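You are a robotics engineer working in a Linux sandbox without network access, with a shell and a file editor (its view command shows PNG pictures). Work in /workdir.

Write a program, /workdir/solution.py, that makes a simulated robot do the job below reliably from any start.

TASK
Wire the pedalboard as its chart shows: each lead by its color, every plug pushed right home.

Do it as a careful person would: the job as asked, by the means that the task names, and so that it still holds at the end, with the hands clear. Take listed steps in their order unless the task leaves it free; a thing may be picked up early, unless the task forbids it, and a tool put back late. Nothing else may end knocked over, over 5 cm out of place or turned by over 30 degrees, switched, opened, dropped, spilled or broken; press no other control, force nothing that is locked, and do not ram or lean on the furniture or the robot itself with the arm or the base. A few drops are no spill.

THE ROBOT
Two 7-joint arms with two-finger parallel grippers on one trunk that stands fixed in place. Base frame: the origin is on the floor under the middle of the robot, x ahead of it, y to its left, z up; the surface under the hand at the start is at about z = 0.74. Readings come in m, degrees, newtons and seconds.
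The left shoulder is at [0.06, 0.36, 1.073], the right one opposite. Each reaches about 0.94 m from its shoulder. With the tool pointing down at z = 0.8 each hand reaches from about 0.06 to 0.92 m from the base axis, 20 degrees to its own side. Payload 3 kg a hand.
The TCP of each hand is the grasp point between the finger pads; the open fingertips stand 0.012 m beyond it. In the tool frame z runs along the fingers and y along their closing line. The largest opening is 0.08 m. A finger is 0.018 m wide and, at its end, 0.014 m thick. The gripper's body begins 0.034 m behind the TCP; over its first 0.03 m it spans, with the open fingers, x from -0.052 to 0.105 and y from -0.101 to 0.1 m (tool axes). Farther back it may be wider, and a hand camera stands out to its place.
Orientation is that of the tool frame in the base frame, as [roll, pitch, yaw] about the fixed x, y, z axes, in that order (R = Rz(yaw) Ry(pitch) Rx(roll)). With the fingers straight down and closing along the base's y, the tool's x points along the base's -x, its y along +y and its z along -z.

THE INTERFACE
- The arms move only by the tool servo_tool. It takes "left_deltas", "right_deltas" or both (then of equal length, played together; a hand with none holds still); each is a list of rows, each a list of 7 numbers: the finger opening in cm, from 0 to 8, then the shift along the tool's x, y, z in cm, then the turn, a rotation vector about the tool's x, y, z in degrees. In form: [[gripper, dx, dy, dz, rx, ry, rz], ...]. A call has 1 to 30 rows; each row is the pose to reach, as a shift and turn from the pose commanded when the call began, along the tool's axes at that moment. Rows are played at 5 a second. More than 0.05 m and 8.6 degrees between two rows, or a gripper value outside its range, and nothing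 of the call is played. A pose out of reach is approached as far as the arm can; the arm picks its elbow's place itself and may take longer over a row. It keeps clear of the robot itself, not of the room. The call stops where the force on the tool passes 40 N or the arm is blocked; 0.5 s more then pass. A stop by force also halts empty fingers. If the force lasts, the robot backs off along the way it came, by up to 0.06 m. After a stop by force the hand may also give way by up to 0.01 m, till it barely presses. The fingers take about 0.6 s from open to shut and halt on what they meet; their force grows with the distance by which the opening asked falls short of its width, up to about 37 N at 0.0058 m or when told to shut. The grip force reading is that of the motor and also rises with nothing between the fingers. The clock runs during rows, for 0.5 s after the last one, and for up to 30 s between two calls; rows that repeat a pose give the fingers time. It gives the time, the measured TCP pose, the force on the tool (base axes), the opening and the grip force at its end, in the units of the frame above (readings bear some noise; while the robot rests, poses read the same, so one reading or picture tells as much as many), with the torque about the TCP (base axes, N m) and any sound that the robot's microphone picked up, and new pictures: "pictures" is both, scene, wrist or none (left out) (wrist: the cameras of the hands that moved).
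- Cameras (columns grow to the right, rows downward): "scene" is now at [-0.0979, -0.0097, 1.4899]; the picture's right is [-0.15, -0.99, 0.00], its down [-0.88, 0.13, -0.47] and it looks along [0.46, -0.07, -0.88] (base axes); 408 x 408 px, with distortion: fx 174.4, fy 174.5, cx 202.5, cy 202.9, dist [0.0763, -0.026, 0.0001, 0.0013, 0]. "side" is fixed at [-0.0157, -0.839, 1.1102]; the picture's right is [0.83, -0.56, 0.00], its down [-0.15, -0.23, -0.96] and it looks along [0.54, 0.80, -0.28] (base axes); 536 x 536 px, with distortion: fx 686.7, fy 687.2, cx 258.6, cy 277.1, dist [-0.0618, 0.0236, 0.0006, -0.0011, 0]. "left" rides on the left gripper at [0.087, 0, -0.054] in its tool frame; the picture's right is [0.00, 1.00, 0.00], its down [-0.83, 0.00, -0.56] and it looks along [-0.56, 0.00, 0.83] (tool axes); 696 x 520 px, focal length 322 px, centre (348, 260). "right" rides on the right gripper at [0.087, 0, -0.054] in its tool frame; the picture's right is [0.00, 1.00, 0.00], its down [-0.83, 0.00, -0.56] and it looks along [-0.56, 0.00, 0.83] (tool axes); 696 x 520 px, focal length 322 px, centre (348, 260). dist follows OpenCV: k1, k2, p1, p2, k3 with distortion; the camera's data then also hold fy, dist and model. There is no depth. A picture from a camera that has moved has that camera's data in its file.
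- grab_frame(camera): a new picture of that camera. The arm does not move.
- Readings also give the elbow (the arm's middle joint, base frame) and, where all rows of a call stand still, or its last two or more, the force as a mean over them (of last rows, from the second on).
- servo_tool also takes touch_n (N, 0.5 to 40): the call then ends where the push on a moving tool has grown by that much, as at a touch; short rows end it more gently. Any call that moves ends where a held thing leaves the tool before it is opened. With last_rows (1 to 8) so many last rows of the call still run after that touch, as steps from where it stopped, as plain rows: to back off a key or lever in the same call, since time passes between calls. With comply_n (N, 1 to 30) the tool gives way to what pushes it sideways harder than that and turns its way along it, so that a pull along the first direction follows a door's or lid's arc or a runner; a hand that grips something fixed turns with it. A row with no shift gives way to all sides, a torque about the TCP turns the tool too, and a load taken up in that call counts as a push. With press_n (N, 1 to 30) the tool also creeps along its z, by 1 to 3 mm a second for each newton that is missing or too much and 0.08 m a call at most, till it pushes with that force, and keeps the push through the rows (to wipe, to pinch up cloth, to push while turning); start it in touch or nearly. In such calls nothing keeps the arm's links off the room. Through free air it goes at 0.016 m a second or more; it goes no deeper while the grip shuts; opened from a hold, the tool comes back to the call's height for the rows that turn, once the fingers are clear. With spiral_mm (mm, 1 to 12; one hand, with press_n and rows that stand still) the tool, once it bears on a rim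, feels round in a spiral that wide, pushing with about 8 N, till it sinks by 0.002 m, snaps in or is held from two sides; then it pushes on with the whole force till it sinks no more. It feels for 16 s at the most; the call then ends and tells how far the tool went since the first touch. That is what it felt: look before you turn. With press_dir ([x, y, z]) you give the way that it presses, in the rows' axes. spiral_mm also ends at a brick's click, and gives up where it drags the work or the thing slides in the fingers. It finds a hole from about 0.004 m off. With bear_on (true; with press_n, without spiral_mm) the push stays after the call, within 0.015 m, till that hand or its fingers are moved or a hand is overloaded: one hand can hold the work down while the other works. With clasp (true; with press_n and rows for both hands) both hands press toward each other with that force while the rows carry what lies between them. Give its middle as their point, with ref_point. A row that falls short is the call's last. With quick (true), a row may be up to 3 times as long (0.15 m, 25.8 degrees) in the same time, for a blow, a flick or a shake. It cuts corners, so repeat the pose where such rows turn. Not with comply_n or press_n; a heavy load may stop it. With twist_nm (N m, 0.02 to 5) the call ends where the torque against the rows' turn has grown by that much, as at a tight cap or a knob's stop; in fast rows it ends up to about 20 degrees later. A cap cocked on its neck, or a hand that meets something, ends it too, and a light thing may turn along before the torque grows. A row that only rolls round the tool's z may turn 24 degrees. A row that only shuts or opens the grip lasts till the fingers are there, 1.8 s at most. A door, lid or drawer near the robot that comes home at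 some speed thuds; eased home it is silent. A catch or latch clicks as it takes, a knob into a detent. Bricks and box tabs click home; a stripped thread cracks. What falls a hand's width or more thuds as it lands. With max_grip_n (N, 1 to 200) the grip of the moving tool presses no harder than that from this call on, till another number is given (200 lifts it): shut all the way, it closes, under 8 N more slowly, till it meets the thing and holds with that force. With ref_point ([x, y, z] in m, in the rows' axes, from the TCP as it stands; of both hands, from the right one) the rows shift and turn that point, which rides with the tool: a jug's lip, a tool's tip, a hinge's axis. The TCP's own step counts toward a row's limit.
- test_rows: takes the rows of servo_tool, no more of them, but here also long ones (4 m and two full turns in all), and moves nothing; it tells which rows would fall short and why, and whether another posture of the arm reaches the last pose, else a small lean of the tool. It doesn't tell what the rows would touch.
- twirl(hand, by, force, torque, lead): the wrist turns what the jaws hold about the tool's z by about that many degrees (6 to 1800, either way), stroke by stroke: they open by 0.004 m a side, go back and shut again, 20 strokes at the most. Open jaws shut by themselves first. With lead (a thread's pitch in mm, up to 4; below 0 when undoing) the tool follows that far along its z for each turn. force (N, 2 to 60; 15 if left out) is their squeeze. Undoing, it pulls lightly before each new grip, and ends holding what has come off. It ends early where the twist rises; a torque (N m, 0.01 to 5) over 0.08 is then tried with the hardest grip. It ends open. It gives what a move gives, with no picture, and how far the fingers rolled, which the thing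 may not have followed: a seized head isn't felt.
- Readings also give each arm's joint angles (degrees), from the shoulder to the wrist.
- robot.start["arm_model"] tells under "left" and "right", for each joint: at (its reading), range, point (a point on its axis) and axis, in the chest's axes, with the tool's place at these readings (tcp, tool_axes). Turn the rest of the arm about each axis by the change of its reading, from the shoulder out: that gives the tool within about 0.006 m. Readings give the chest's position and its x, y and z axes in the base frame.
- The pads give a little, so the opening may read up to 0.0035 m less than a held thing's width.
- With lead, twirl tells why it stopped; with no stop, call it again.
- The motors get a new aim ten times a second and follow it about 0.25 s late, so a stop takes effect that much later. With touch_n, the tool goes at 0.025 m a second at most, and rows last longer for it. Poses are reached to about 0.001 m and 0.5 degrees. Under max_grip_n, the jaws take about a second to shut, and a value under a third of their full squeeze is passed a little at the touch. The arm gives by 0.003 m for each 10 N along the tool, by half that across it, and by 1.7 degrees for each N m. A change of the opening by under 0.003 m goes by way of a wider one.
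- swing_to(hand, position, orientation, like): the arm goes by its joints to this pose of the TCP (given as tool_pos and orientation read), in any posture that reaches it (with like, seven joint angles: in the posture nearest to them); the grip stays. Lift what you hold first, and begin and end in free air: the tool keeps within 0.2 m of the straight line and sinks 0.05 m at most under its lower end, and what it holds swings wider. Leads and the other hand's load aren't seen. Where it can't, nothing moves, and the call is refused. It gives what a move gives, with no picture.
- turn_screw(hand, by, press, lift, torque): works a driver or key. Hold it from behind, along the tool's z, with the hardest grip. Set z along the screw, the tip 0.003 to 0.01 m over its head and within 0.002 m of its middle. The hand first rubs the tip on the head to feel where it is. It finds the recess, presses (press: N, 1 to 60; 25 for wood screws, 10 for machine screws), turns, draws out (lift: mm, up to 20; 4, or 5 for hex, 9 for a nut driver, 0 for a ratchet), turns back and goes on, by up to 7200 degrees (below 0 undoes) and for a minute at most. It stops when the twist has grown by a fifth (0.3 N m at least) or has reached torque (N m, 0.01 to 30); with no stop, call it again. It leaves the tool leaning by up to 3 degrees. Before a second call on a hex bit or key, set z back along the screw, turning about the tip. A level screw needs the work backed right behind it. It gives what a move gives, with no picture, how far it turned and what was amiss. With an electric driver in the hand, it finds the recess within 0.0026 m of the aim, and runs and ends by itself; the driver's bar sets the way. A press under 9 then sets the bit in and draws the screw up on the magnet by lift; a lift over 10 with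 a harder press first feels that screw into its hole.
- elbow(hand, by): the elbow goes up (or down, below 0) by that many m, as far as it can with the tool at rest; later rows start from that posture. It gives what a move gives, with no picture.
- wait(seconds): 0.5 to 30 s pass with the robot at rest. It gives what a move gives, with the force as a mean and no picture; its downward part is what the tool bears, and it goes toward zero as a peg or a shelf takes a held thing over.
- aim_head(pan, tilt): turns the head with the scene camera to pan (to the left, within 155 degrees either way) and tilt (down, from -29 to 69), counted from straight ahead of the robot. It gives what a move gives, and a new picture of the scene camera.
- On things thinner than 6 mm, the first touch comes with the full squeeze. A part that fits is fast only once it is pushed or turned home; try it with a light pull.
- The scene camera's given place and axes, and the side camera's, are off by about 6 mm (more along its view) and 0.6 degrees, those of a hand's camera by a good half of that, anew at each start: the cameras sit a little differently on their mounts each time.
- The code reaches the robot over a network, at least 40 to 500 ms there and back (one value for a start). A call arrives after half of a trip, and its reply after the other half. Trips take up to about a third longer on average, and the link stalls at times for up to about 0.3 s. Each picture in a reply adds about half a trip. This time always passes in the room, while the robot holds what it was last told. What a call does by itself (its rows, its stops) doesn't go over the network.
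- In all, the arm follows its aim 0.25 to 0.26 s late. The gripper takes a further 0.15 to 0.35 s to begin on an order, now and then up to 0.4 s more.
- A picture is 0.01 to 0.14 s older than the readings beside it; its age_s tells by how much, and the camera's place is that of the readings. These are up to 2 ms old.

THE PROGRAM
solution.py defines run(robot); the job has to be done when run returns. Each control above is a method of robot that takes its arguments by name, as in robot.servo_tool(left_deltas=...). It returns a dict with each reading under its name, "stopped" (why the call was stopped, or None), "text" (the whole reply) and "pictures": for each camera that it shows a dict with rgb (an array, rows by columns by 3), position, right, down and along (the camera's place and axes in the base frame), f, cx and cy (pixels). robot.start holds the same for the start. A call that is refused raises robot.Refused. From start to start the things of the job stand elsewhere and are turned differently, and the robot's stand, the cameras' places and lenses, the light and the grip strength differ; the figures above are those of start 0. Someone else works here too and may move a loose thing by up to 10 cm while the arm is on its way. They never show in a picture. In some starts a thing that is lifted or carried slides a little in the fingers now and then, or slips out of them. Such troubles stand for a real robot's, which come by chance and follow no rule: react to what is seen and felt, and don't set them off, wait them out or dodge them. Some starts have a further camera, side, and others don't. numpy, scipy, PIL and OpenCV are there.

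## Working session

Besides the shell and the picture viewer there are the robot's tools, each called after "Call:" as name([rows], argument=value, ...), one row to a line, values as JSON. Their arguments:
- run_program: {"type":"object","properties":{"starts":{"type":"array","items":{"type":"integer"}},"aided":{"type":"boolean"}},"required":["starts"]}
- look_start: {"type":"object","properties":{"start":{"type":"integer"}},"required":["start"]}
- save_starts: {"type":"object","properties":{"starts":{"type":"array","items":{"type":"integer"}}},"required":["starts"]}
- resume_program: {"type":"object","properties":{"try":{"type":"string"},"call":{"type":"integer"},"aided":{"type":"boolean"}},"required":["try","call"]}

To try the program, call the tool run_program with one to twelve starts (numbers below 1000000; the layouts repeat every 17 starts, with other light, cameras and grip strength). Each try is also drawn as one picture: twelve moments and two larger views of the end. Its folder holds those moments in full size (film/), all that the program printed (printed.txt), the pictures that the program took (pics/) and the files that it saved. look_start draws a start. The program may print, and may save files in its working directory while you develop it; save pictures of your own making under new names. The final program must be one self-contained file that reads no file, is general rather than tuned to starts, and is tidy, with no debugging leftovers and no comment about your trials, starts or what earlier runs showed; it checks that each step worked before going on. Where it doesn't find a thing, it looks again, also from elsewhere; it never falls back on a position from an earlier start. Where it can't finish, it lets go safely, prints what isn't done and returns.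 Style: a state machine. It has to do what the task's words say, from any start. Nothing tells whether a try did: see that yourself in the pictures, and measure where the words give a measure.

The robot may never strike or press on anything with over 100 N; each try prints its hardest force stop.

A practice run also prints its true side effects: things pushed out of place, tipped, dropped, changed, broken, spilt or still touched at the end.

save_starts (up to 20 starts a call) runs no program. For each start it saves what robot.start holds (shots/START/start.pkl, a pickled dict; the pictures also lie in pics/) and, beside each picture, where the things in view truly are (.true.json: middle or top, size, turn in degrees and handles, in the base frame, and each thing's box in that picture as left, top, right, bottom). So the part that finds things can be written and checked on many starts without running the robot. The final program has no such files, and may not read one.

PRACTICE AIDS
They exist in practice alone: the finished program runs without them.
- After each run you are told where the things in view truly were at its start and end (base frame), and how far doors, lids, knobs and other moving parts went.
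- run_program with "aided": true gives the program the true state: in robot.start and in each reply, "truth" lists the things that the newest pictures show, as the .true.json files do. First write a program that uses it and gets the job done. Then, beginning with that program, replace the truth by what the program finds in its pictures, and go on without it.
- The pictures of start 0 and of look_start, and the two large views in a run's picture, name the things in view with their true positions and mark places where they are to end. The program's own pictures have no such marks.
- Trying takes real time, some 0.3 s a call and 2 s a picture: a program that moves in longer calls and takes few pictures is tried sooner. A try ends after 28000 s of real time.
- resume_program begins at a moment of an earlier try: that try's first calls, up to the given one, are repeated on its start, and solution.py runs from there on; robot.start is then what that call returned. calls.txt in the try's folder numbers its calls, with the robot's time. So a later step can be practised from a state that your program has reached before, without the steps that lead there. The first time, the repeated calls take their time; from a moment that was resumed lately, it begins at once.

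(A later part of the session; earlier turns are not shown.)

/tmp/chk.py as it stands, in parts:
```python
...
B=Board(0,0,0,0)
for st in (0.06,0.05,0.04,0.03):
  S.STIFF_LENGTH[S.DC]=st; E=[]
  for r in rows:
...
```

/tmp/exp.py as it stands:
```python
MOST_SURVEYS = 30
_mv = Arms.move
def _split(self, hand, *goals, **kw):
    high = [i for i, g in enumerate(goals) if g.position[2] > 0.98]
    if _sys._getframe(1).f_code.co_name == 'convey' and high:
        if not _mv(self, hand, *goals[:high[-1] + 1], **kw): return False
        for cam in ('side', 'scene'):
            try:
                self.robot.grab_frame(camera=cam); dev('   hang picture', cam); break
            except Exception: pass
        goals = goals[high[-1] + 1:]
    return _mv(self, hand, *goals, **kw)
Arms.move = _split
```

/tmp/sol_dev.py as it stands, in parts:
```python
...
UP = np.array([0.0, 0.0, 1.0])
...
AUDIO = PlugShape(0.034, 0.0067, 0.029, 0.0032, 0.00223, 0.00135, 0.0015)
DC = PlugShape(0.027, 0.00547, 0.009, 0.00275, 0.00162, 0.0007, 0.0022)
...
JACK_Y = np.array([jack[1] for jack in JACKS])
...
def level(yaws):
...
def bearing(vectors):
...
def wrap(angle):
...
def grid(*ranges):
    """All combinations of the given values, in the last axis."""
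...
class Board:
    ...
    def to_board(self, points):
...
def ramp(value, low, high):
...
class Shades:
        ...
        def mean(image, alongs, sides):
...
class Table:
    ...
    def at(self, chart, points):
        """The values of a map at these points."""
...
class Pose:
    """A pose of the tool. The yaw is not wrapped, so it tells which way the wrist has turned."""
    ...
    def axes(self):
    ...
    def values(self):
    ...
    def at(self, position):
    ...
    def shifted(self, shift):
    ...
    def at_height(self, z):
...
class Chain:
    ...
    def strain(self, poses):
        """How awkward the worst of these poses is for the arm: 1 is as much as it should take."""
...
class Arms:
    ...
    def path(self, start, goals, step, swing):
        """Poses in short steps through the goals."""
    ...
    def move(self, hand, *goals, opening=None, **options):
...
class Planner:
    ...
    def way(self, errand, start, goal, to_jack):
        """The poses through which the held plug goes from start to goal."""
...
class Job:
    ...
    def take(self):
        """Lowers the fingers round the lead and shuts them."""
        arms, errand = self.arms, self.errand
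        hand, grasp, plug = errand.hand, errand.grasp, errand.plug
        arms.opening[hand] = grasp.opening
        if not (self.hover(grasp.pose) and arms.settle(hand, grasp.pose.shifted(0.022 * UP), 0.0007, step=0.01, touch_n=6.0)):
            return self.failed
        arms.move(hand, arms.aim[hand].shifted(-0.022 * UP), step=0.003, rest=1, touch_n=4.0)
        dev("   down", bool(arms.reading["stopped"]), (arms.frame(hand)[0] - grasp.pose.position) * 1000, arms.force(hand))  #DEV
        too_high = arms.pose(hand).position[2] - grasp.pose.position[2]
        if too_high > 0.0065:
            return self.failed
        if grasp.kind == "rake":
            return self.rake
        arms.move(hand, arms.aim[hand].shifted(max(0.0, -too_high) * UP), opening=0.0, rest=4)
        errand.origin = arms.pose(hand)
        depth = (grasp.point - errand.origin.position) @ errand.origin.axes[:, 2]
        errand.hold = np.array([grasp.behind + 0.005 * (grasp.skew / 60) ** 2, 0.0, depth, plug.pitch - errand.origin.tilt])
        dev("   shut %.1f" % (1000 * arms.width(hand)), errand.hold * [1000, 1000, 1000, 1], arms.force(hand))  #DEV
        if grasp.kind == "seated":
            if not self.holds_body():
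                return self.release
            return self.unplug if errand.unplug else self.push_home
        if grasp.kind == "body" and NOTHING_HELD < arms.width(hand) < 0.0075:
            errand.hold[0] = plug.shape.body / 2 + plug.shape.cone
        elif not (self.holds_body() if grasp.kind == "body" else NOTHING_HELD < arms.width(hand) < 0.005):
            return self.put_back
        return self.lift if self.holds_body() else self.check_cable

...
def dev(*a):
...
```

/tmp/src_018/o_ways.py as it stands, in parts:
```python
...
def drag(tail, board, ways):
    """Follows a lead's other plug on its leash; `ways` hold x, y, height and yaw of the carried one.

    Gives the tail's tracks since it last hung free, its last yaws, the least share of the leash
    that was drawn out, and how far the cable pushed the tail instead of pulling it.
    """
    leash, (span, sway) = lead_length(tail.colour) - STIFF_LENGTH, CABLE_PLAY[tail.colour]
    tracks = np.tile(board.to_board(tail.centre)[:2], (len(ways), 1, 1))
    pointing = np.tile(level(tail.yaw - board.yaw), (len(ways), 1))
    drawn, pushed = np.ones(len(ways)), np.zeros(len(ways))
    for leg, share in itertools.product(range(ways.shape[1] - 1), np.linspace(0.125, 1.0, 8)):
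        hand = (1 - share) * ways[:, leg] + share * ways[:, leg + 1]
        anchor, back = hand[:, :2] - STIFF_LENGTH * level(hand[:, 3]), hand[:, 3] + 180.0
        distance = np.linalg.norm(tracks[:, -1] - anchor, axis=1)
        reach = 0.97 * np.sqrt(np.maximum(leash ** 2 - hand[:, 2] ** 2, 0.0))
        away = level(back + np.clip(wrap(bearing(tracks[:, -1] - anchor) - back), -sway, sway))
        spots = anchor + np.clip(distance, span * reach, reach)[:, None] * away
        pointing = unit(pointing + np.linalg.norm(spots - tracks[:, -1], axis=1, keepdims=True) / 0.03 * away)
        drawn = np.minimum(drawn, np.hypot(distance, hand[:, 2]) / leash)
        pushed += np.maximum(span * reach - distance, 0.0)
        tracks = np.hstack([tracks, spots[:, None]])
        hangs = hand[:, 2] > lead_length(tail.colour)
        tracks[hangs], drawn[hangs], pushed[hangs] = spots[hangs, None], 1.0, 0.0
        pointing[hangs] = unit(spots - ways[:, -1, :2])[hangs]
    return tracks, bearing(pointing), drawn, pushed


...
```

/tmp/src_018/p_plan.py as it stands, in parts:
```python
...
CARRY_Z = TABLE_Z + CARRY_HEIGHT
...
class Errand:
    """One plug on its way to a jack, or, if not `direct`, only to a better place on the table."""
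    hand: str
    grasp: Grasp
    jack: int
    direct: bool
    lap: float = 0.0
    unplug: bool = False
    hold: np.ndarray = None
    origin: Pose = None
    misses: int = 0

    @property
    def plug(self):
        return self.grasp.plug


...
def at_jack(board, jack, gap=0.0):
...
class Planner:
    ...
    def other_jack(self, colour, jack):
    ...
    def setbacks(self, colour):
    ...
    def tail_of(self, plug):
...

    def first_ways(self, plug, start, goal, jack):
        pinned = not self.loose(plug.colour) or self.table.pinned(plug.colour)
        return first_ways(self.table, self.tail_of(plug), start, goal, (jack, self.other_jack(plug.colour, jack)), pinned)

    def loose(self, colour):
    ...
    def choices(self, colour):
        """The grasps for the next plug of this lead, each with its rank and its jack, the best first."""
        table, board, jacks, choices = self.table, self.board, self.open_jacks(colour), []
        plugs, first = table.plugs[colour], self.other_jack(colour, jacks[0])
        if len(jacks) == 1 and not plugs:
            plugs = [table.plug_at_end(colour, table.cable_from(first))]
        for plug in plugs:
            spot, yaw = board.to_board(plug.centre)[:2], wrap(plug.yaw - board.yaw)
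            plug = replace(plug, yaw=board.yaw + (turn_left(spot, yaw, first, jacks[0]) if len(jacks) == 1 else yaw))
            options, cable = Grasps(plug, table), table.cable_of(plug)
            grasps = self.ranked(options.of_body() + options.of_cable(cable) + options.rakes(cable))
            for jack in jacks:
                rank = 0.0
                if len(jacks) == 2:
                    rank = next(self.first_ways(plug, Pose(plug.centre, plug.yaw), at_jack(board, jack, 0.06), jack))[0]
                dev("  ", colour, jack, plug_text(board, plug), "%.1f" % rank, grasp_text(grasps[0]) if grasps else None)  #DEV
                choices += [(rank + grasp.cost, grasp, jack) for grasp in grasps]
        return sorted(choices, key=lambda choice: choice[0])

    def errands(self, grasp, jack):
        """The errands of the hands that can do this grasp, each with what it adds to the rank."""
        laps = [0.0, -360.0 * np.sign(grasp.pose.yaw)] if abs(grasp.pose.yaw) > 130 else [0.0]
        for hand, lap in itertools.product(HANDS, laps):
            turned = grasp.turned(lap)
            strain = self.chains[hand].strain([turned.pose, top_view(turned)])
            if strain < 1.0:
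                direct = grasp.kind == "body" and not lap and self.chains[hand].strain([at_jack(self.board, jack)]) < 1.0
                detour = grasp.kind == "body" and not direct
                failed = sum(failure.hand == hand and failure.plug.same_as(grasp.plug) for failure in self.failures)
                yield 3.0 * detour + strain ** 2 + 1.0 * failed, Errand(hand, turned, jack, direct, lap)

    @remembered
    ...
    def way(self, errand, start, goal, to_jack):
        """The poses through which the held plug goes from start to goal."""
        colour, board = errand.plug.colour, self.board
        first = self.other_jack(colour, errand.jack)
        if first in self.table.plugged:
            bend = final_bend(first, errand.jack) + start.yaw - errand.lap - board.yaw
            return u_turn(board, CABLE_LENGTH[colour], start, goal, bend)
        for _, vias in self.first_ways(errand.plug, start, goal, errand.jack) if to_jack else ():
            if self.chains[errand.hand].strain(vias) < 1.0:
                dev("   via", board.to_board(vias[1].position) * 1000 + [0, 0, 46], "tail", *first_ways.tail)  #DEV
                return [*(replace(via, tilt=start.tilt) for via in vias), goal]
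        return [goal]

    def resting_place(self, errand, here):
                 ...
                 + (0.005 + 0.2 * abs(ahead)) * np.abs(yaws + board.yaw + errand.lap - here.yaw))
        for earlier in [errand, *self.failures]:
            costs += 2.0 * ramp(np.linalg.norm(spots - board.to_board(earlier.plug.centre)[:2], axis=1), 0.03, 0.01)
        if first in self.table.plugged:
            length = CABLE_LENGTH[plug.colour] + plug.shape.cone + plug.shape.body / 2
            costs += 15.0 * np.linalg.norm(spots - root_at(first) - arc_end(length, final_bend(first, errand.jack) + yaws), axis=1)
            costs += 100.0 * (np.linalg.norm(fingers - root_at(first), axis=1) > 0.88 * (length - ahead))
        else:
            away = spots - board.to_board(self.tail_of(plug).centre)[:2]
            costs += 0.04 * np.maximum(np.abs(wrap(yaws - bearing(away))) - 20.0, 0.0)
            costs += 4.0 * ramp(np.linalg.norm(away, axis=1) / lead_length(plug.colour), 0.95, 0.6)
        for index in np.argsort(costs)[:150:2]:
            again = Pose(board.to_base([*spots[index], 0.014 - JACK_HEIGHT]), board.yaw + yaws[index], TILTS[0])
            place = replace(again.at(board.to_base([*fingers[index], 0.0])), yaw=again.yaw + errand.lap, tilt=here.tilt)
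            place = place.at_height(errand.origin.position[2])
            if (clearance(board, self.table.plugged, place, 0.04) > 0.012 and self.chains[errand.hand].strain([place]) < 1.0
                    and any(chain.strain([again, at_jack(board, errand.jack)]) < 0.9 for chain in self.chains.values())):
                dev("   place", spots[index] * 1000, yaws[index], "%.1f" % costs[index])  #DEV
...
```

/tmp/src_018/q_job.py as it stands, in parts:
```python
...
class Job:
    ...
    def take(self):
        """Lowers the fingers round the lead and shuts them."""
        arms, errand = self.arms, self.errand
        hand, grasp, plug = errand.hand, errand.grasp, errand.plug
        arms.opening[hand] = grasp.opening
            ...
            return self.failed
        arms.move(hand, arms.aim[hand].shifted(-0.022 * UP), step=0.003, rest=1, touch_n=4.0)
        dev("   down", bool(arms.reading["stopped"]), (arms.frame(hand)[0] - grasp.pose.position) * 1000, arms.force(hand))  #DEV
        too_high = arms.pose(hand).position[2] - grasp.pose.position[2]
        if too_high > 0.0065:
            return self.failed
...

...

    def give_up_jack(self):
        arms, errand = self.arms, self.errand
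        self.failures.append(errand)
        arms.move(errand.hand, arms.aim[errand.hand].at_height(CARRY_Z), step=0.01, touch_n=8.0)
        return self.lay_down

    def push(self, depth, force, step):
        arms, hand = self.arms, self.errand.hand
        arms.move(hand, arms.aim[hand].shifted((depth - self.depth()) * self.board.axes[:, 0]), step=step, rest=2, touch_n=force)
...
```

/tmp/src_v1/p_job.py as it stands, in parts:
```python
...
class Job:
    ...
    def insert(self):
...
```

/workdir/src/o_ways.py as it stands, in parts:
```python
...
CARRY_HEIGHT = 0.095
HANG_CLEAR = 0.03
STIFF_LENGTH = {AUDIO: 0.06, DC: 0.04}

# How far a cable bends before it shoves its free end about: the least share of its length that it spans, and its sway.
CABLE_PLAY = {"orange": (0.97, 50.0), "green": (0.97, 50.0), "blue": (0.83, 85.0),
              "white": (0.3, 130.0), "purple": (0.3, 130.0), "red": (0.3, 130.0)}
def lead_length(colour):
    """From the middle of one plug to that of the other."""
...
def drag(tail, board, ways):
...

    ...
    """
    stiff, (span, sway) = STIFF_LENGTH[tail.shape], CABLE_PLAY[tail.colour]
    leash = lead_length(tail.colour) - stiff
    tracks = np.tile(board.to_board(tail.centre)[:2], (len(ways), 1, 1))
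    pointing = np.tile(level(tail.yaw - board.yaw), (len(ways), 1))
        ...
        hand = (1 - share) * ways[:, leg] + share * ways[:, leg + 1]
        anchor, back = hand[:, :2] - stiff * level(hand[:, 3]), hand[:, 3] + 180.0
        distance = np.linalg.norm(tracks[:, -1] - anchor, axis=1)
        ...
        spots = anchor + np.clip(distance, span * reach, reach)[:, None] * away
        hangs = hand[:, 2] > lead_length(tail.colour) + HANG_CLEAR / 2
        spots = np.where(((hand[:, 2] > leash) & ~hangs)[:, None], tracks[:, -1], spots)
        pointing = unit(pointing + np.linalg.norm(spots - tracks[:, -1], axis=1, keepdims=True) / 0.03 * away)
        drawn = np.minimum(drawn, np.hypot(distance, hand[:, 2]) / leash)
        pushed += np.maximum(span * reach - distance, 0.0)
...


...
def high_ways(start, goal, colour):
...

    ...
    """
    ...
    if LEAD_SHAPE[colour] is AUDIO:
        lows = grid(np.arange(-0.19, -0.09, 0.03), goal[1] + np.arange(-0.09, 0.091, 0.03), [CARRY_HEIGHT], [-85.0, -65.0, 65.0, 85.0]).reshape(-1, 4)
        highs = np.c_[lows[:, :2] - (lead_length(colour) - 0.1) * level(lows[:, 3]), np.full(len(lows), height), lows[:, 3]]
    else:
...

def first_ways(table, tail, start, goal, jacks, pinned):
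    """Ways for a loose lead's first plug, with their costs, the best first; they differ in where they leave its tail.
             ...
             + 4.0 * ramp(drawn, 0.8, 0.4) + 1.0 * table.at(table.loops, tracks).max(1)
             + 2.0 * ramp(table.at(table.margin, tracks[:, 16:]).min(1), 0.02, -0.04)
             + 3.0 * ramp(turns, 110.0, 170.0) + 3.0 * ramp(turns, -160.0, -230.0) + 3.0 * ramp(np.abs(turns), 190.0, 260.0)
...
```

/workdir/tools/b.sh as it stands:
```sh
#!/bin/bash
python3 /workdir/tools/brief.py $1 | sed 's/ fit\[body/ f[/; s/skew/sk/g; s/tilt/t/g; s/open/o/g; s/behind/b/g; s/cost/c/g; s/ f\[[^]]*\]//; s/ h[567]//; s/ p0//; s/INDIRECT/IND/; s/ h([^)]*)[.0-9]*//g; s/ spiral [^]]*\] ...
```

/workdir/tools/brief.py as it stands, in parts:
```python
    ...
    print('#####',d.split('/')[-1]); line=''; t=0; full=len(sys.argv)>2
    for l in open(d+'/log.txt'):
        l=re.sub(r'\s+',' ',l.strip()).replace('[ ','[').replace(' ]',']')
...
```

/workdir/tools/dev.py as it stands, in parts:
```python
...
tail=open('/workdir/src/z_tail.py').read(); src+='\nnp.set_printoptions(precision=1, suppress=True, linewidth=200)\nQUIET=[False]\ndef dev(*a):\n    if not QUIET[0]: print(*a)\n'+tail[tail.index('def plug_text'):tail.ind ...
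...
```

```bash
cd /workdir; python3 - <<'E'
p='src/o_ways.py'; s=open(p).read()
s=s.replace("STIFF_LENGTH = {AUDIO: 0.06, DC: 0.04}","STIFF_LENGTH = 0.055")
s=s.replace('''    stiff, (span, sway) = STIFF_LENGTH[tail.shape], CABLE_PLAY[tail.colour]
    leash = lead_length(tail.colour) - stiff
''','''    leash, (span, sway) = lead_length(tail.colour) - STIFF_LENGTH, CABLE_PLAY[tail.colour]
''')
s=s.replace("hand[:, :2] - stiff * level(hand[:, 3])","hand[:, :2] - STIFF_LENGTH * level(hand[:, 3])")
s=s.replace('''        hangs = hand[:, 2] > lead_length(tail.colour) + HANG_CLEAR / 2
        spots = np.where(((hand[:, 2] > leash) & ~hangs)[:, None], tracks[:, -1], spots)
''','''        hangs = hand[:, 2] > lead_length(tail.colour) + HANG_CLEAR / 2
        stands = (hand[:, 2] > 0.88 * leash) & ~hangs
        spots[stands] = tracks[stands, -1]
''')
open(p,'w').write(s)

p='src/p_plan.py'; s=open(p).read()
s=s.replace('''    """One plug on its way to a jack, or, if not `direct`, only to a better place on the table."""''',
'''    """One plug on its way to a jack, or, if not `direct`, only to a better place on the table.

    It is `adrift` once it is unknown where the lead's tail lies.
    """''')
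s=s.replace('''    misses: int = 0

''','''    misses: int = 0
    adrift: bool = False

''')
s=s.replace('''    def first_ways(self, plug, start, goal, jack):
        pinned = not self.loose(plug.colour) or self.table.pinned(plug.colour)
        return first_ways(self.table, self.tail_of(plug), start, goal, (jack, self.other_jack(plug.colour, jack)), pinned)
''','''    def first_way(self, plug, jack, start, goal, hand=None, adrift=False):
        """The cost and the poses of the best way for a loose lead's first plug that this hand, if named, can go."""
        pinned = adrift or not self.loose(plug.colour) or self.setbacks(plug.colour) > 0 or self.table.pinned(plug.colour)
        ways = first_ways(self.table, self.tail_of(plug), start, goal, (jack, self.other_jack(plug.colour, jack)), pinned)
        return next(((cost, vias) for cost, vias in ways if not hand or self.chains[hand].strain(vias[::-1]) < 1.0), (20.0, []))

    @remembered
    def way_cost(self, plug, jack, hand=None):
        return self.first_way(plug, jack, Pose(plug.centre, plug.yaw), at_jack(self.board, jack, 0.06), hand)[0] if self.loose(plug.colour) else 0.0
''')
s=s.replace('''                rank = 0.0
                if len(jacks) == 2:
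                    rank = next(self.first_ways(plug, Pose(plug.centre, plug.yaw), at_jack(board, jack, 0.06), jack))[0]
''','''                rank = self.way_cost(plug, jack)
''')
s=s.replace('''                yield 3.0 * detour + strain ** 2 + 1.0 * failed, Errand(hand, turned, jack, direct, lap)
''','''                worse_way = self.way_cost(grasp.plug, jack, hand) - self.way_cost(grasp.plug, jack) if direct else 0.0
                yield 3.0 * detour + worse_way + strain ** 2 + 1.0 * failed, Errand(hand, turned, jack, direct, lap)
''')
s=s.replace('''        for _, vias in self.first_ways(errand.plug, start, goal, errand.jack) if to_jack else ():
            if self.chains[errand.hand].strain(vias) < 1.0:
                dev("   via", board.to_board(vias[1].position) * 1000 + [0, 0, 46], "tail", *first_ways.tail)  #DEV
                return [*(replace(via, tilt=start.tilt) for via in vias), goal]
        return [goal]
''','''        vias = self.first_way(errand.plug, errand.jack, start, goal, errand.hand, errand.adrift)[1] if to_jack or errand.adrift else []
        if vias: dev("   via", board.to_board(vias[1].position) * 1000 + [0, 0, 46], "tail", *first_ways.tail, "low", board.to_board(vias[2].position)[:2] * 1000, round(vias[2].yaw - board.yaw))  #DEV
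        return [*(replace(via, tilt=start.tilt) for via in vias), goal]
''')
s=s.replace('''        else:
            away = spots''','''        elif errand.adrift:
            tails = spots - lead_length(plug.colour) * level(yaws)
            costs += 0.1 * np.abs(np.abs(yaws) - 90.0) + 20.0 * ramp(np.abs(tails[:, 1]), 0.25, 0.4)
        else:
            away = spots''')
open(p,'w').write(s)

p='src/q_job.py'; s=open(p).read()
s=s.replace('''    def give_up_jack(self):
        arms, errand = self.arms, self.errand
        self.failures.append(errand)
        arms.move(errand.hand, arms.aim[errand.hand].at_height(CARRY_Z), step=0.01, touch_n=8.0)
''','''    def give_up_jack(self):
        """Backs away from the jack; with a loose lead so far that its tail has slack, in case it has caught."""
        arms, errand = self.arms, self.errand
        self.failures.append(errand)
        errand.adrift = errand.plug.colour not in self.plugged.values()
        back = -0.07 * errand.adrift * self.board.axes[:, 0]
        arms.move(errand.hand, arms.aim[errand.hand].shifted(back).at_height(CARRY_Z), step=0.01, touch_n=8.0)
''')
s=s.replace('''        arms.move(hand, arms.aim[hand].shifted(-0.022 * UP), step=0.003, rest=1, touch_n=4.0)
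''','''        descent = [arms.aim[hand].shifted(-depth * UP) for depth in np.linspace(0.016, 0.022, 6)]
        arms.move(hand, *descent, step=0.003, rest=1, touch_n=4.0)
''')
open(p,'w').write(s)
E
grep -n "class Plug" -B2 -A12 src/d_plugs.py; ./build.sh; sed -i "s/for st in (0.06,0.05,0.04,0.03):/for st in (0.06,0.055,0.05):/; s/S.STIFF_LENGTH\[S.DC\]=st/S.STIFF_LENGTH=st/" /tmp/chk.py; python3 /tmp/chk.py; sed -i "s/01\[567\]_/01[5678]_/" /tmp/first.py; time python3 /tmp/first.py | cut -c1-200
```

```text
3-
4-@dataclass(frozen=True, eq=False)
5:class Plug:
6-    """The middle of a plug's body and the way that its pin points."""
7-    colour: str
8-    centre: np.ndarray
9-    yaw: float
10-    pitch: float = 0.0
11-    score: float = 0.0
12-
13-    @property
14-    def shape(self):
15-        return LEAD_SHAPE[self.colour]
16-
17-    @property
2111 solution.py
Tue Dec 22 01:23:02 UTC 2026
0.06 27 [-21.1  -6.3  27.3] [26.  15.3 19.8]
0.055 27 [-17.   -2.5  27.4] [25.9 14.9 19.4]
0.05 27 [-12.9   1.3  27.6] [25.9 14.7 19.1]
015_start0 0 left green 11 True (d34 y-82 h6 yaw-79 p0 s1.00) [body skew-64 tilt24 open71 behind-3 z16 cost3.5] [2, 2, 2, 2, 2, 2]
   via [-37.7 -83.1  95. ] tail [-214.1  -87.6] 131 0.98 0.00 c3.8  low [ -54.8 -138.6] -8
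015_start1 1 right green 10 False (d54 y285 h6 yaw78 p0 s0.99) [rake skew0 tilt24 open0 behind43 z16 cost4.5] [2, 2, 2, 2, 2, 2]
015_start10 10 left green 11 True (d58 y199 h6 yaw85 p0 s0.97) [body skew64 tilt14 open71 behind-3 z15 cost2.9] [2, 2, 2, 2, 2, 2]
   via [-201.8  -88.7  265.8] tail [-214.1  -87.6] 128 0.94 0.01 c10.2  low [-190. -224.] -85
015_start11 11 right green 11 True (d123 y224 h6 yaw93 p0 s0.95) [body skew0 tilt4 open27 behind2 z14 cost0.0] [2, 2, 2, 2, 2, 2]
   via [-201.8  -88.7  265.8] tail [-214.1  -87.6] 128 0.94 0.01 c4.0  low [-190. -224.] -85
015_start2 2 left green 10 True (d68 y260 h6 yaw87 p0 s0.97) [body skew64 tilt4 open71 behind-3 z14 cost2.6] [2, 2, 2, 2, 2, 2]
   via [-187.4 -212.1  265.8] tail [-214.1 -255.4] -135 0.94 0.02 c2.1  low [-130.  -89.] 65
015_start3 3 left green 11 True (d65 y308 h6 yaw86 p0 s0.95) [body skew-12 tilt4 open32 behind2 z14 cost0.5] [2, 2, 2, 2, 2, 2]
   via [-201.8  -88.7  265.8] tail [-214.1  -87.6] 128 0.94 0.01 c6.7  low [-190. -224.] -85
015_start4 4 left green 10 True (d115 y66 h6 yaw-91 p0 s1.00) [body skew0 tilt4 open27 behind2 z15 cost0.0] [2, 2, 2, 2, 2, 2]
   via [-187.4 -212.1  265.8] tail [-214.1 -255.4] -135 0.94 0.02 c3.7  low [-130.  -89.] 65
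015_start5 5 right green 10 True (d55 y-23 h5 yaw-92 p0 s1.00) [body skew-64 tilt24 open71 behind-3 z16 cost3.2] [2, 2, 2, 2, 2, 2]
   via [-247.4 -182.1  265.8] tail [-236.6 -218.6] -149 0.94 0.01 c2.1  low [-190.  -59.] 65
015_start7 7 left green 11 True (d114 y212 h6 yaw94 p0 s0.99) [body skew0 tilt4 open27 behind2 z15 cost0.0] [2, 2, 2, 2, 2, 2]
   via [-201.8  -88.7  265.8] tail [-214.1  -87.6] 128 0.94 0.01 c6.5  low [-190. -224.] -85
015_start8 8 right green 10 True (d63 y247 h6 yaw83 p0 s0.99) [body skew64 tilt4 open71 behind-3 z14 cost2.6] [2, 2, 2, 2, 2, 2]
   via [-157.4 -242.1  265.8] tail [-214.1 -255.4] -130 0.94 0.01 c2.5  low [-100. -119.] 65
016_start23 6 right green 11 False (d47 y23 h6 yaw-90 p0 s1.00) [rake skew0 tilt24 open0 behind43 z16 cost4.5] [2, 2, 2, 2, 2, 2]
016_start26 9 left green 10 True (d111 y177 h6 yaw96 p0 s0.99) [body skew0 tilt4 open27 behind2 z14 cost0.3] [2, 2, 2, 2, 2, 2]
   via [-187.4 -212.1  265.8] tail [-214.1 -255.4] -135 0.94 0.02 c6.0  low [-130.  -89.] 65
016_start29 12 left green 10 True (d67 y225 h6 yaw87 p0 s0.98) [body skew64 tilt4 open71 behind-3 z14 cost2.6] [2, 2, 2, 2, 2, 2]
   via [-187.4 -182.1  265.8] tail [-216.7 -252.1] -135 0.93 0.03 c3.5  low [-130.  -59.] 65
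016_start30 13 right green 10 True (d121 y268 h6 yaw94 p0 s0.99) [body skew0 tilt4 open27 behind2 z14 cost0.0] [2, 2, 2, 2, 2, 2]
   via [-111.8 -254.3  265.8] tail [-214.1 -255.4] -127 0.94 0.01 c3.7  low [-100. -119.] 85
016_start31 14 left red 12 True (d69 y-289 h6 yaw-73 p0 s0.99) [body skew34 tilt4 open39 behind1 z14 cost1.6] [2, 2, 2, 2, 2, 2]
   via [-110.   140.   448.8] tail [-162.3  113.8] 104 0.89 0.00 c2.6  low [ -72. -225.] 0
016_start32 15 left green 10 True (d66 y260 h7 yaw85 p0 s0.99) [body skew64 tilt4 open71 behind-3 z15 cost2.6] [2, 2, 2, 2, 2, 2]
   via [-157.4 -242.1  265.8] tail [-214.1 -255.4] -130 0.94 0.01 c5.2  low [-100. -119.] 65
016_start33 16 left green 10 True (d108 y193 h6 yaw94 p0 s0.99) [body skew0 tilt4 open27 behind2 z14 cost0.5] [2, 2, 2, 2, 2, 2]
   via [-187.4 -212.1  265.8] tail [-214.1 -255.4] -135 0.94 0.02 c4.3  low [-130.  -89.] 65
real	1m36.850s
user	1m33.740s
sys	0m3.683s
```

```bash
cd /workdir; cat > /tmp/fit2.py <<'E'
import sys; sys.path.insert(0,'/workdir/tools')
from dev import *
import re
JY=JACK_Y*1000
D=[]
for run in sorted(glob.glob('/workdir/runs/01[56789]_*')+glob.glob('/workdir/runs/02*')):
    txt=open(run+'/log.txt').read().split('== approach')
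    for i,b in enumerate(txt[:-1]):
        m=re.search(r'>> (\w+) (green|orange) (\d+) True \(d(\S+) y(\S+) h\S+ yaw(\S+) .*skew(\S+)',b); v=re.search(r'via \[(.*?)\] tail \[(.*?)\] (-?\d+) (\S+)',b)
        if m and v and 'push_home' in b and 'conveyed True' in b and 'seated' not in b[:200]:
            via=list(map(float,v[1].split()))
            k=re.search(r'\n\s+%s (\d+) \(d(\S+) y(\S+) h\S+ yaw(\S+) p\S+ s(\S+)\)'%m[2],b)
            prev=[(float(a),float(c),float(d)) for a,c,d in re.findall(r'\n\s+%s \d+ \(d(\S+) y(\S+) h\S+ yaw(\S+) p'%m[2],txt[i-1].split('== survey')[-1])]
            prev=[p for p in prev if abs(p[1]-float(m[5]))>100]
            if k and via[2]<100 and float(k[5])>0.5 and prev:
                D.append((run[-11:].replace('start',''),m[2],int(m[3]),np.array([-float(m[4])/1000,float(m[5])/1000,0.095,float(m[6])]),np.array(via)/1000,prev[0],np.array([-float(k[2]),float(k[3])]),float(k[4])))
def model(d,span,sway,k,stiff=0.055):
    _,c,j,start,via,t,_,_=d
    goal=np.array([-0.076,JY[j]/1000,0.095,0]); way=np.array([start,np.r_[via,start[3]/2],goal,goal+[0,0,-0.049,0],goal+[0.06,0,-0.049,0]])
    p=np.array([-t[0],t[1]])/1000; leash=lead_length(c)-stiff
    for leg,share in itertools.product(range(4),np.linspace(.125,1,8)):
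        h=(1-share)*way[leg]+share*way[leg+1]; a=h[:2]-stiff*level(h[3]); back=h[3]+180
        dist=np.linalg.norm(p-a); reach=0.97*np.sqrt(leash**2-h[2]**2); ang=np.clip(wrap(bearing(p-a)-back),-sway,sway)
        r=np.clip(dist,span*reach,reach); ang*=np.exp(-k*max(r-dist,0)/leash)
        p=a+r*level(back+ang)
    return p*1000
R=[]
for span,sway,k in itertools.product((0.8,0.85,0.9,0.97),(40,50,60,70,80),(0,1,2,4)):
    e=np.array([np.linalg.norm(model(d,span,sway,k)-d[6]) for d in D]); R.append((np.median(e),np.mean(np.minimum(e,100)),span,sway,k))
for r in sorted(R,key=lambda r:r[1])[:8]: print(np.round(r,2))
print([np.round(r,2) for r in R if r[2:]==(0.97,50,0)])
b=sorted(R,key=lambda r:r[1])[0]
for d in D: print(d[0][-6:],d[1],d[2],d[3][[0,1]]*1000,round(d[3][3]),'tail0',d[5][:2],'via',d[4][:2]*1000,'got',d[6],'mod',model(d,*b[2:]))
E
python3 /tmp/fit2.py
```

```text
[48.9 55.7  1.  80.   1. ]
[55.3 57.   1.  40.   0. ]
[54.5 57.   1.  80.   4. ]
[53.8 57.4  0.8 80.   0. ]
[55.9 57.6  0.8 80.   0. ]
[55.9 57.6  0.9 40.   0. ]
[54.3 57.6  1.  80.   2. ]
[48.9 57.7  1.  70.   1. ]
[array([50.7, 58.8,  1. , 50. ,  0. ])]
/015_0 green 11 [-111. -126.] -53 tail0 (174.0, 97.0) via [ -96.6 -157.4] got [-153.  -41.] mod [-167.3  -54.4]
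/015_1 orange 1 [-194.  244.] 78 tail0 (246.0, 18.0) via [-120.  200.] got [-227.  118.] mod [-207.9   93.8]
015_10 orange 1 [-211.  192.] 95 tail0 (192.0, -42.0) via [-200.  200.] got [-246.  193.] mod [-190.8   73.9]
/015_5 orange 1 [-193.  242.] 77 tail0 (245.0, 18.0) via [-120.  200.] got [-227.  126.] mod [-207.4   93.2]
/015_8 orange 1 [-171.  270.] 81 tail0 (213.0, 41.0) via [-125.2  230.1] got [-217.  109.] mod [-201.6   85.8]
016_23 green 11 [-108.   25.] -91 tail0 (50.0, 243.0) via [-200. -280.] got [-194.  -87.] mod [-203.5  -88.2]
016_29 green 10 [-69. 225.] 88 tail0 (85.0, -3.0) via [-200. -160.] got [-156.  -14.] mod [-178.  -280.6]
016_29 orange 1 [-210.  211.] 87 tail0 (216.0, -22.0) via [-144.3  201.8] got [-246.  198.] mod [-195.1   78.4]
016_30 green 10 [-122.  268.] 92 tail0 (111.0, 40.0) via [-160.  -40.] got [-181. -276.] mod [-202.5 -256.1]
016_30 orange 1 [-280.  195.] 100 tail0 (257.0, -37.0) via [-176.8  195.7] got [-230.  121.] mod [-208.4   94.5]
016_31 green 10 [-121.  203.] 96 tail0 (90.0, -25.0) via [-160.  -80.] got [-156. -290.] mod [-172.2 -285.1]
017_19 orange 1 [-212.  317.] 87 tail0 (224.0, 83.0) via [-160.  280.] got [-245.  189.] mod [-218.9  110.9]
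017_20 green 11 [-66. 301.] 65 tail0 (124.0, 83.0) via [-73.7  53.3] got [-244. -190.] mod [-219.7 -112.3]
017_20 orange 2 [-192.    9.] -96 tail0 (166.0, 242.0) via [-160.   40.] got [-246.  160.] mod [-208.5  248.3]
017_23 green 11 [-110.   25.] -97 tail0 (66.0, 247.0) via [-200. -280.] got [-180.  -80.] mod [-202.1  -86.5]
017_23 orange 1 [-199.  214.] 91 tail0 (223.0, -17.0) via [-138.   202.6] got [-206.   93.] mod [-196.3   79.7]
017_24 green 11 [-139.  -24.] -98 tail0 (109.0, 203.0) via [-200. -280.] got [-192.  -84.] mod [-203.7  -88.3]
017_24 orange 1 [-241.  201.] 89 tail0 (236.0, -33.0) via [-159.8  196.3] got [-233.  132.] mod [-202.2   86.5]
017_26 green 10 [-112.  178.] 96 tail0 (90.0, -49.0) via [-200.  -80.] got [ -80. -141.] mod [-186.4 -273.3]
017_26 orange 1 [-217.  160.] 89 tail0 (233.0, -74.0) via [-147.1  177.5] got [-237.  140.] mod [-195.    78.2]
017_27 green 10 [-125.  203.] 75 tail0 (115.0, -19.0) via [-160.  -80.] got [ -92. -110.] mod [-204.9 -253.1]
017_27 orange 1 [-212.  194.] 90 tail0 (196.0, -34.0) via [-145.5  193.2] got [-247.  182.] mod [-186.8   70.1]
017_28 green 11 [-111.   -5.] -85 tail0 (125.0, 223.0) via [-160. -240.] got [-122.  -24.] mod [-178.6  -62.9]
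017_28 orange 1 [-235.  249.] 92 tail0 (232.0, 16.0) via [-200.  240.] got [-225.  121.] mod [-208.6   94.8]
017_31 green 10 [-165.  200.] 97 tail0 (120.0, 520.0) via [-200.  -80.] got [-84. -77.] mod [-188.3 -271.5]
017_31 orange 1 [-233.  189.] 93 tail0 (220.0, -44.0) via [-156.  191.] got [-225.  121.] mod [-195.7   79. ]
017_32 green 10 [-65. 262.] 84 tail0 (94.0, 32.0) via [-72.7  58.5] got [-124.   -9.] mod [-239.7 -166.4]
017_33 green 10 [-69. 170.] 82 tail0 (97.0, -61.0) via [-120.  160.] got [-93. -38.] mod [-239.5 -168.5]
017_33 orange 1 [-232.  211.] 92 tail0 (212.0, -22.0) via [-155.6  201.2] got [-225.  114.] mod [-195.    78.3]
018_36 orange 1 [-213.  316.] 87 tail0 (225.0, 82.0) via [-160.  280.] got [-245.  191.] mod [-219.   111.2]
018_38 green 11 [-116.   61.] -91 tail0 (111.0, 293.0) via [-160. -240.] got [-190.  -80.] mod [-177.6  -62.1]
018_40 green 11 [-109.   22.] -97 tail0 (63.0, 247.0) via [-200. -240.] got [-186.  -81.] mod [-186.   -69.4]
018_40 orange 1 [-202.  212.] 90 tail0 (218.0, -16.0) via [-160.  200.] got [-205.   85.] mod [-195.8   79.2]
018_44 green 11 [-73. -32.] -92 tail0 (58.0, 199.0) via [ -75.9 -113.7] got [-147.  -51.] mod [-167.3  -54.4]
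```

```bash
cd /workdir; python3 - <<'E'
p='src/o_ways.py'; s=open(p).read()
s=s.replace('{"orange": (0.97, 50.0), "green": (0.97, 50.0),','{"orange": (0.97, 65.0), "green": (0.97, 65.0),')
s=s.replace("lows = grid(np.arange(-0.19, -0.09, 0.03), goal[1] + np.arange(-0.09, 0.091, 0.03), [CARRY_HEIGHT], [-85.0, -65.0, 65.0, 85.0]).reshape(-1, 4)",
"lows = grid(np.arange(-0.16, -0.09, 0.02), goal[1] + np.arange(-0.09, 0.091, 0.03), [CARRY_HEIGHT], [-90.0, -70.0, 70.0, 90.0]).reshape(-1, 4)")
s=s.replace("+ 2.0 * ramp(table.at(table.margin, tracks[:, 16:]).min(1), 0.02, -0.04)","+ 4.0 * ramp(table.at(table.margin, tracks[:, 16:]).min(1), 0.04, -0.03)")
open(p,'w').write(s)
E
echo "MOST_SURVEYS = 30" > /tmp/exp.py; ./build.sh /tmp/exp.py; python3 tools/plan.py 018_start50:0 018_start50:1020 018_start43:0 018_start44:840 018_start37:0 018_start48:1100 q | cut -c1-200
```

```text
2112 solution.py
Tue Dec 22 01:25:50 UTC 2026
018_start50:0 0.7 0.7 0.9 ('left', 'green', 10, np.True_, '(d108 y194 h6 yaw93 p0 s0.99)', '[body skew0 tilt4 open27 behind2 z14 cost0.4]')
   via [-166.4 -216.6  265.8] tail [-188.5 -281. ] -126 0.94 0.02 c3.5  low [-120.  -89.] 70
018_start50:1020 1.3 0.3 1.0 ('right', 'orange', 1, np.True_, '(d233 y211 h5 yaw95 p0 s1.00)', '[body skew0 tilt4 open27 behind2 z13 cost0.0]')
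   via [-186.4  126.4  265.8] tail [-201.1   73.2] -130 0.94 0.02 c1.8 pinned low [-140.  254.] 70
018_start43:0 0.9 0.8 1.2 ('left', 'green', 10, np.True_, '(d111 y178 h6 yaw96 p0 s0.98)', '[body skew0 tilt4 open27 behind2 z14 cost0.3]')
   via [-166.4 -216.6  265.8] tail [-188.5 -281. ] -126 0.94 0.02 c3.5  low [-120.  -89.] 70
018_start44:840 1.3 0.3 1.1 ('left', 'orange', 1, np.True_, '(d192 y-40 h4 yaw-88 p0 s1.00)', '[body skew0 tilt4 open27 behind2 z13 cost0.0]')
   via [-166.4  126.4  265.8] tail [-188.5   62. ] -126 0.94 0.02 c2.5 pinned low [-120.  254.] 70
018_start37:0 0.8 0.8 3.1 ('left', 'green', 11, np.True_, '(d66 y305 h7 yaw86 p0 s0.99)', '[body skew-12 tilt4 open32 behind2 z15 cost0.5]')
   via [-160.   -58.2  265.8] tail [-187.9  -61.5] 110 0.94 0.01 c4.7  low [-160. -194.] -90
018_start48:1100 1.4 0.2 0.2 ('left', 'orange', 2, np.True_, '(d183 y74 h6 yaw-113 p0 s0.99)', '[body skew0 tilt4 open27 behind2 z14 cost0.0]')
```

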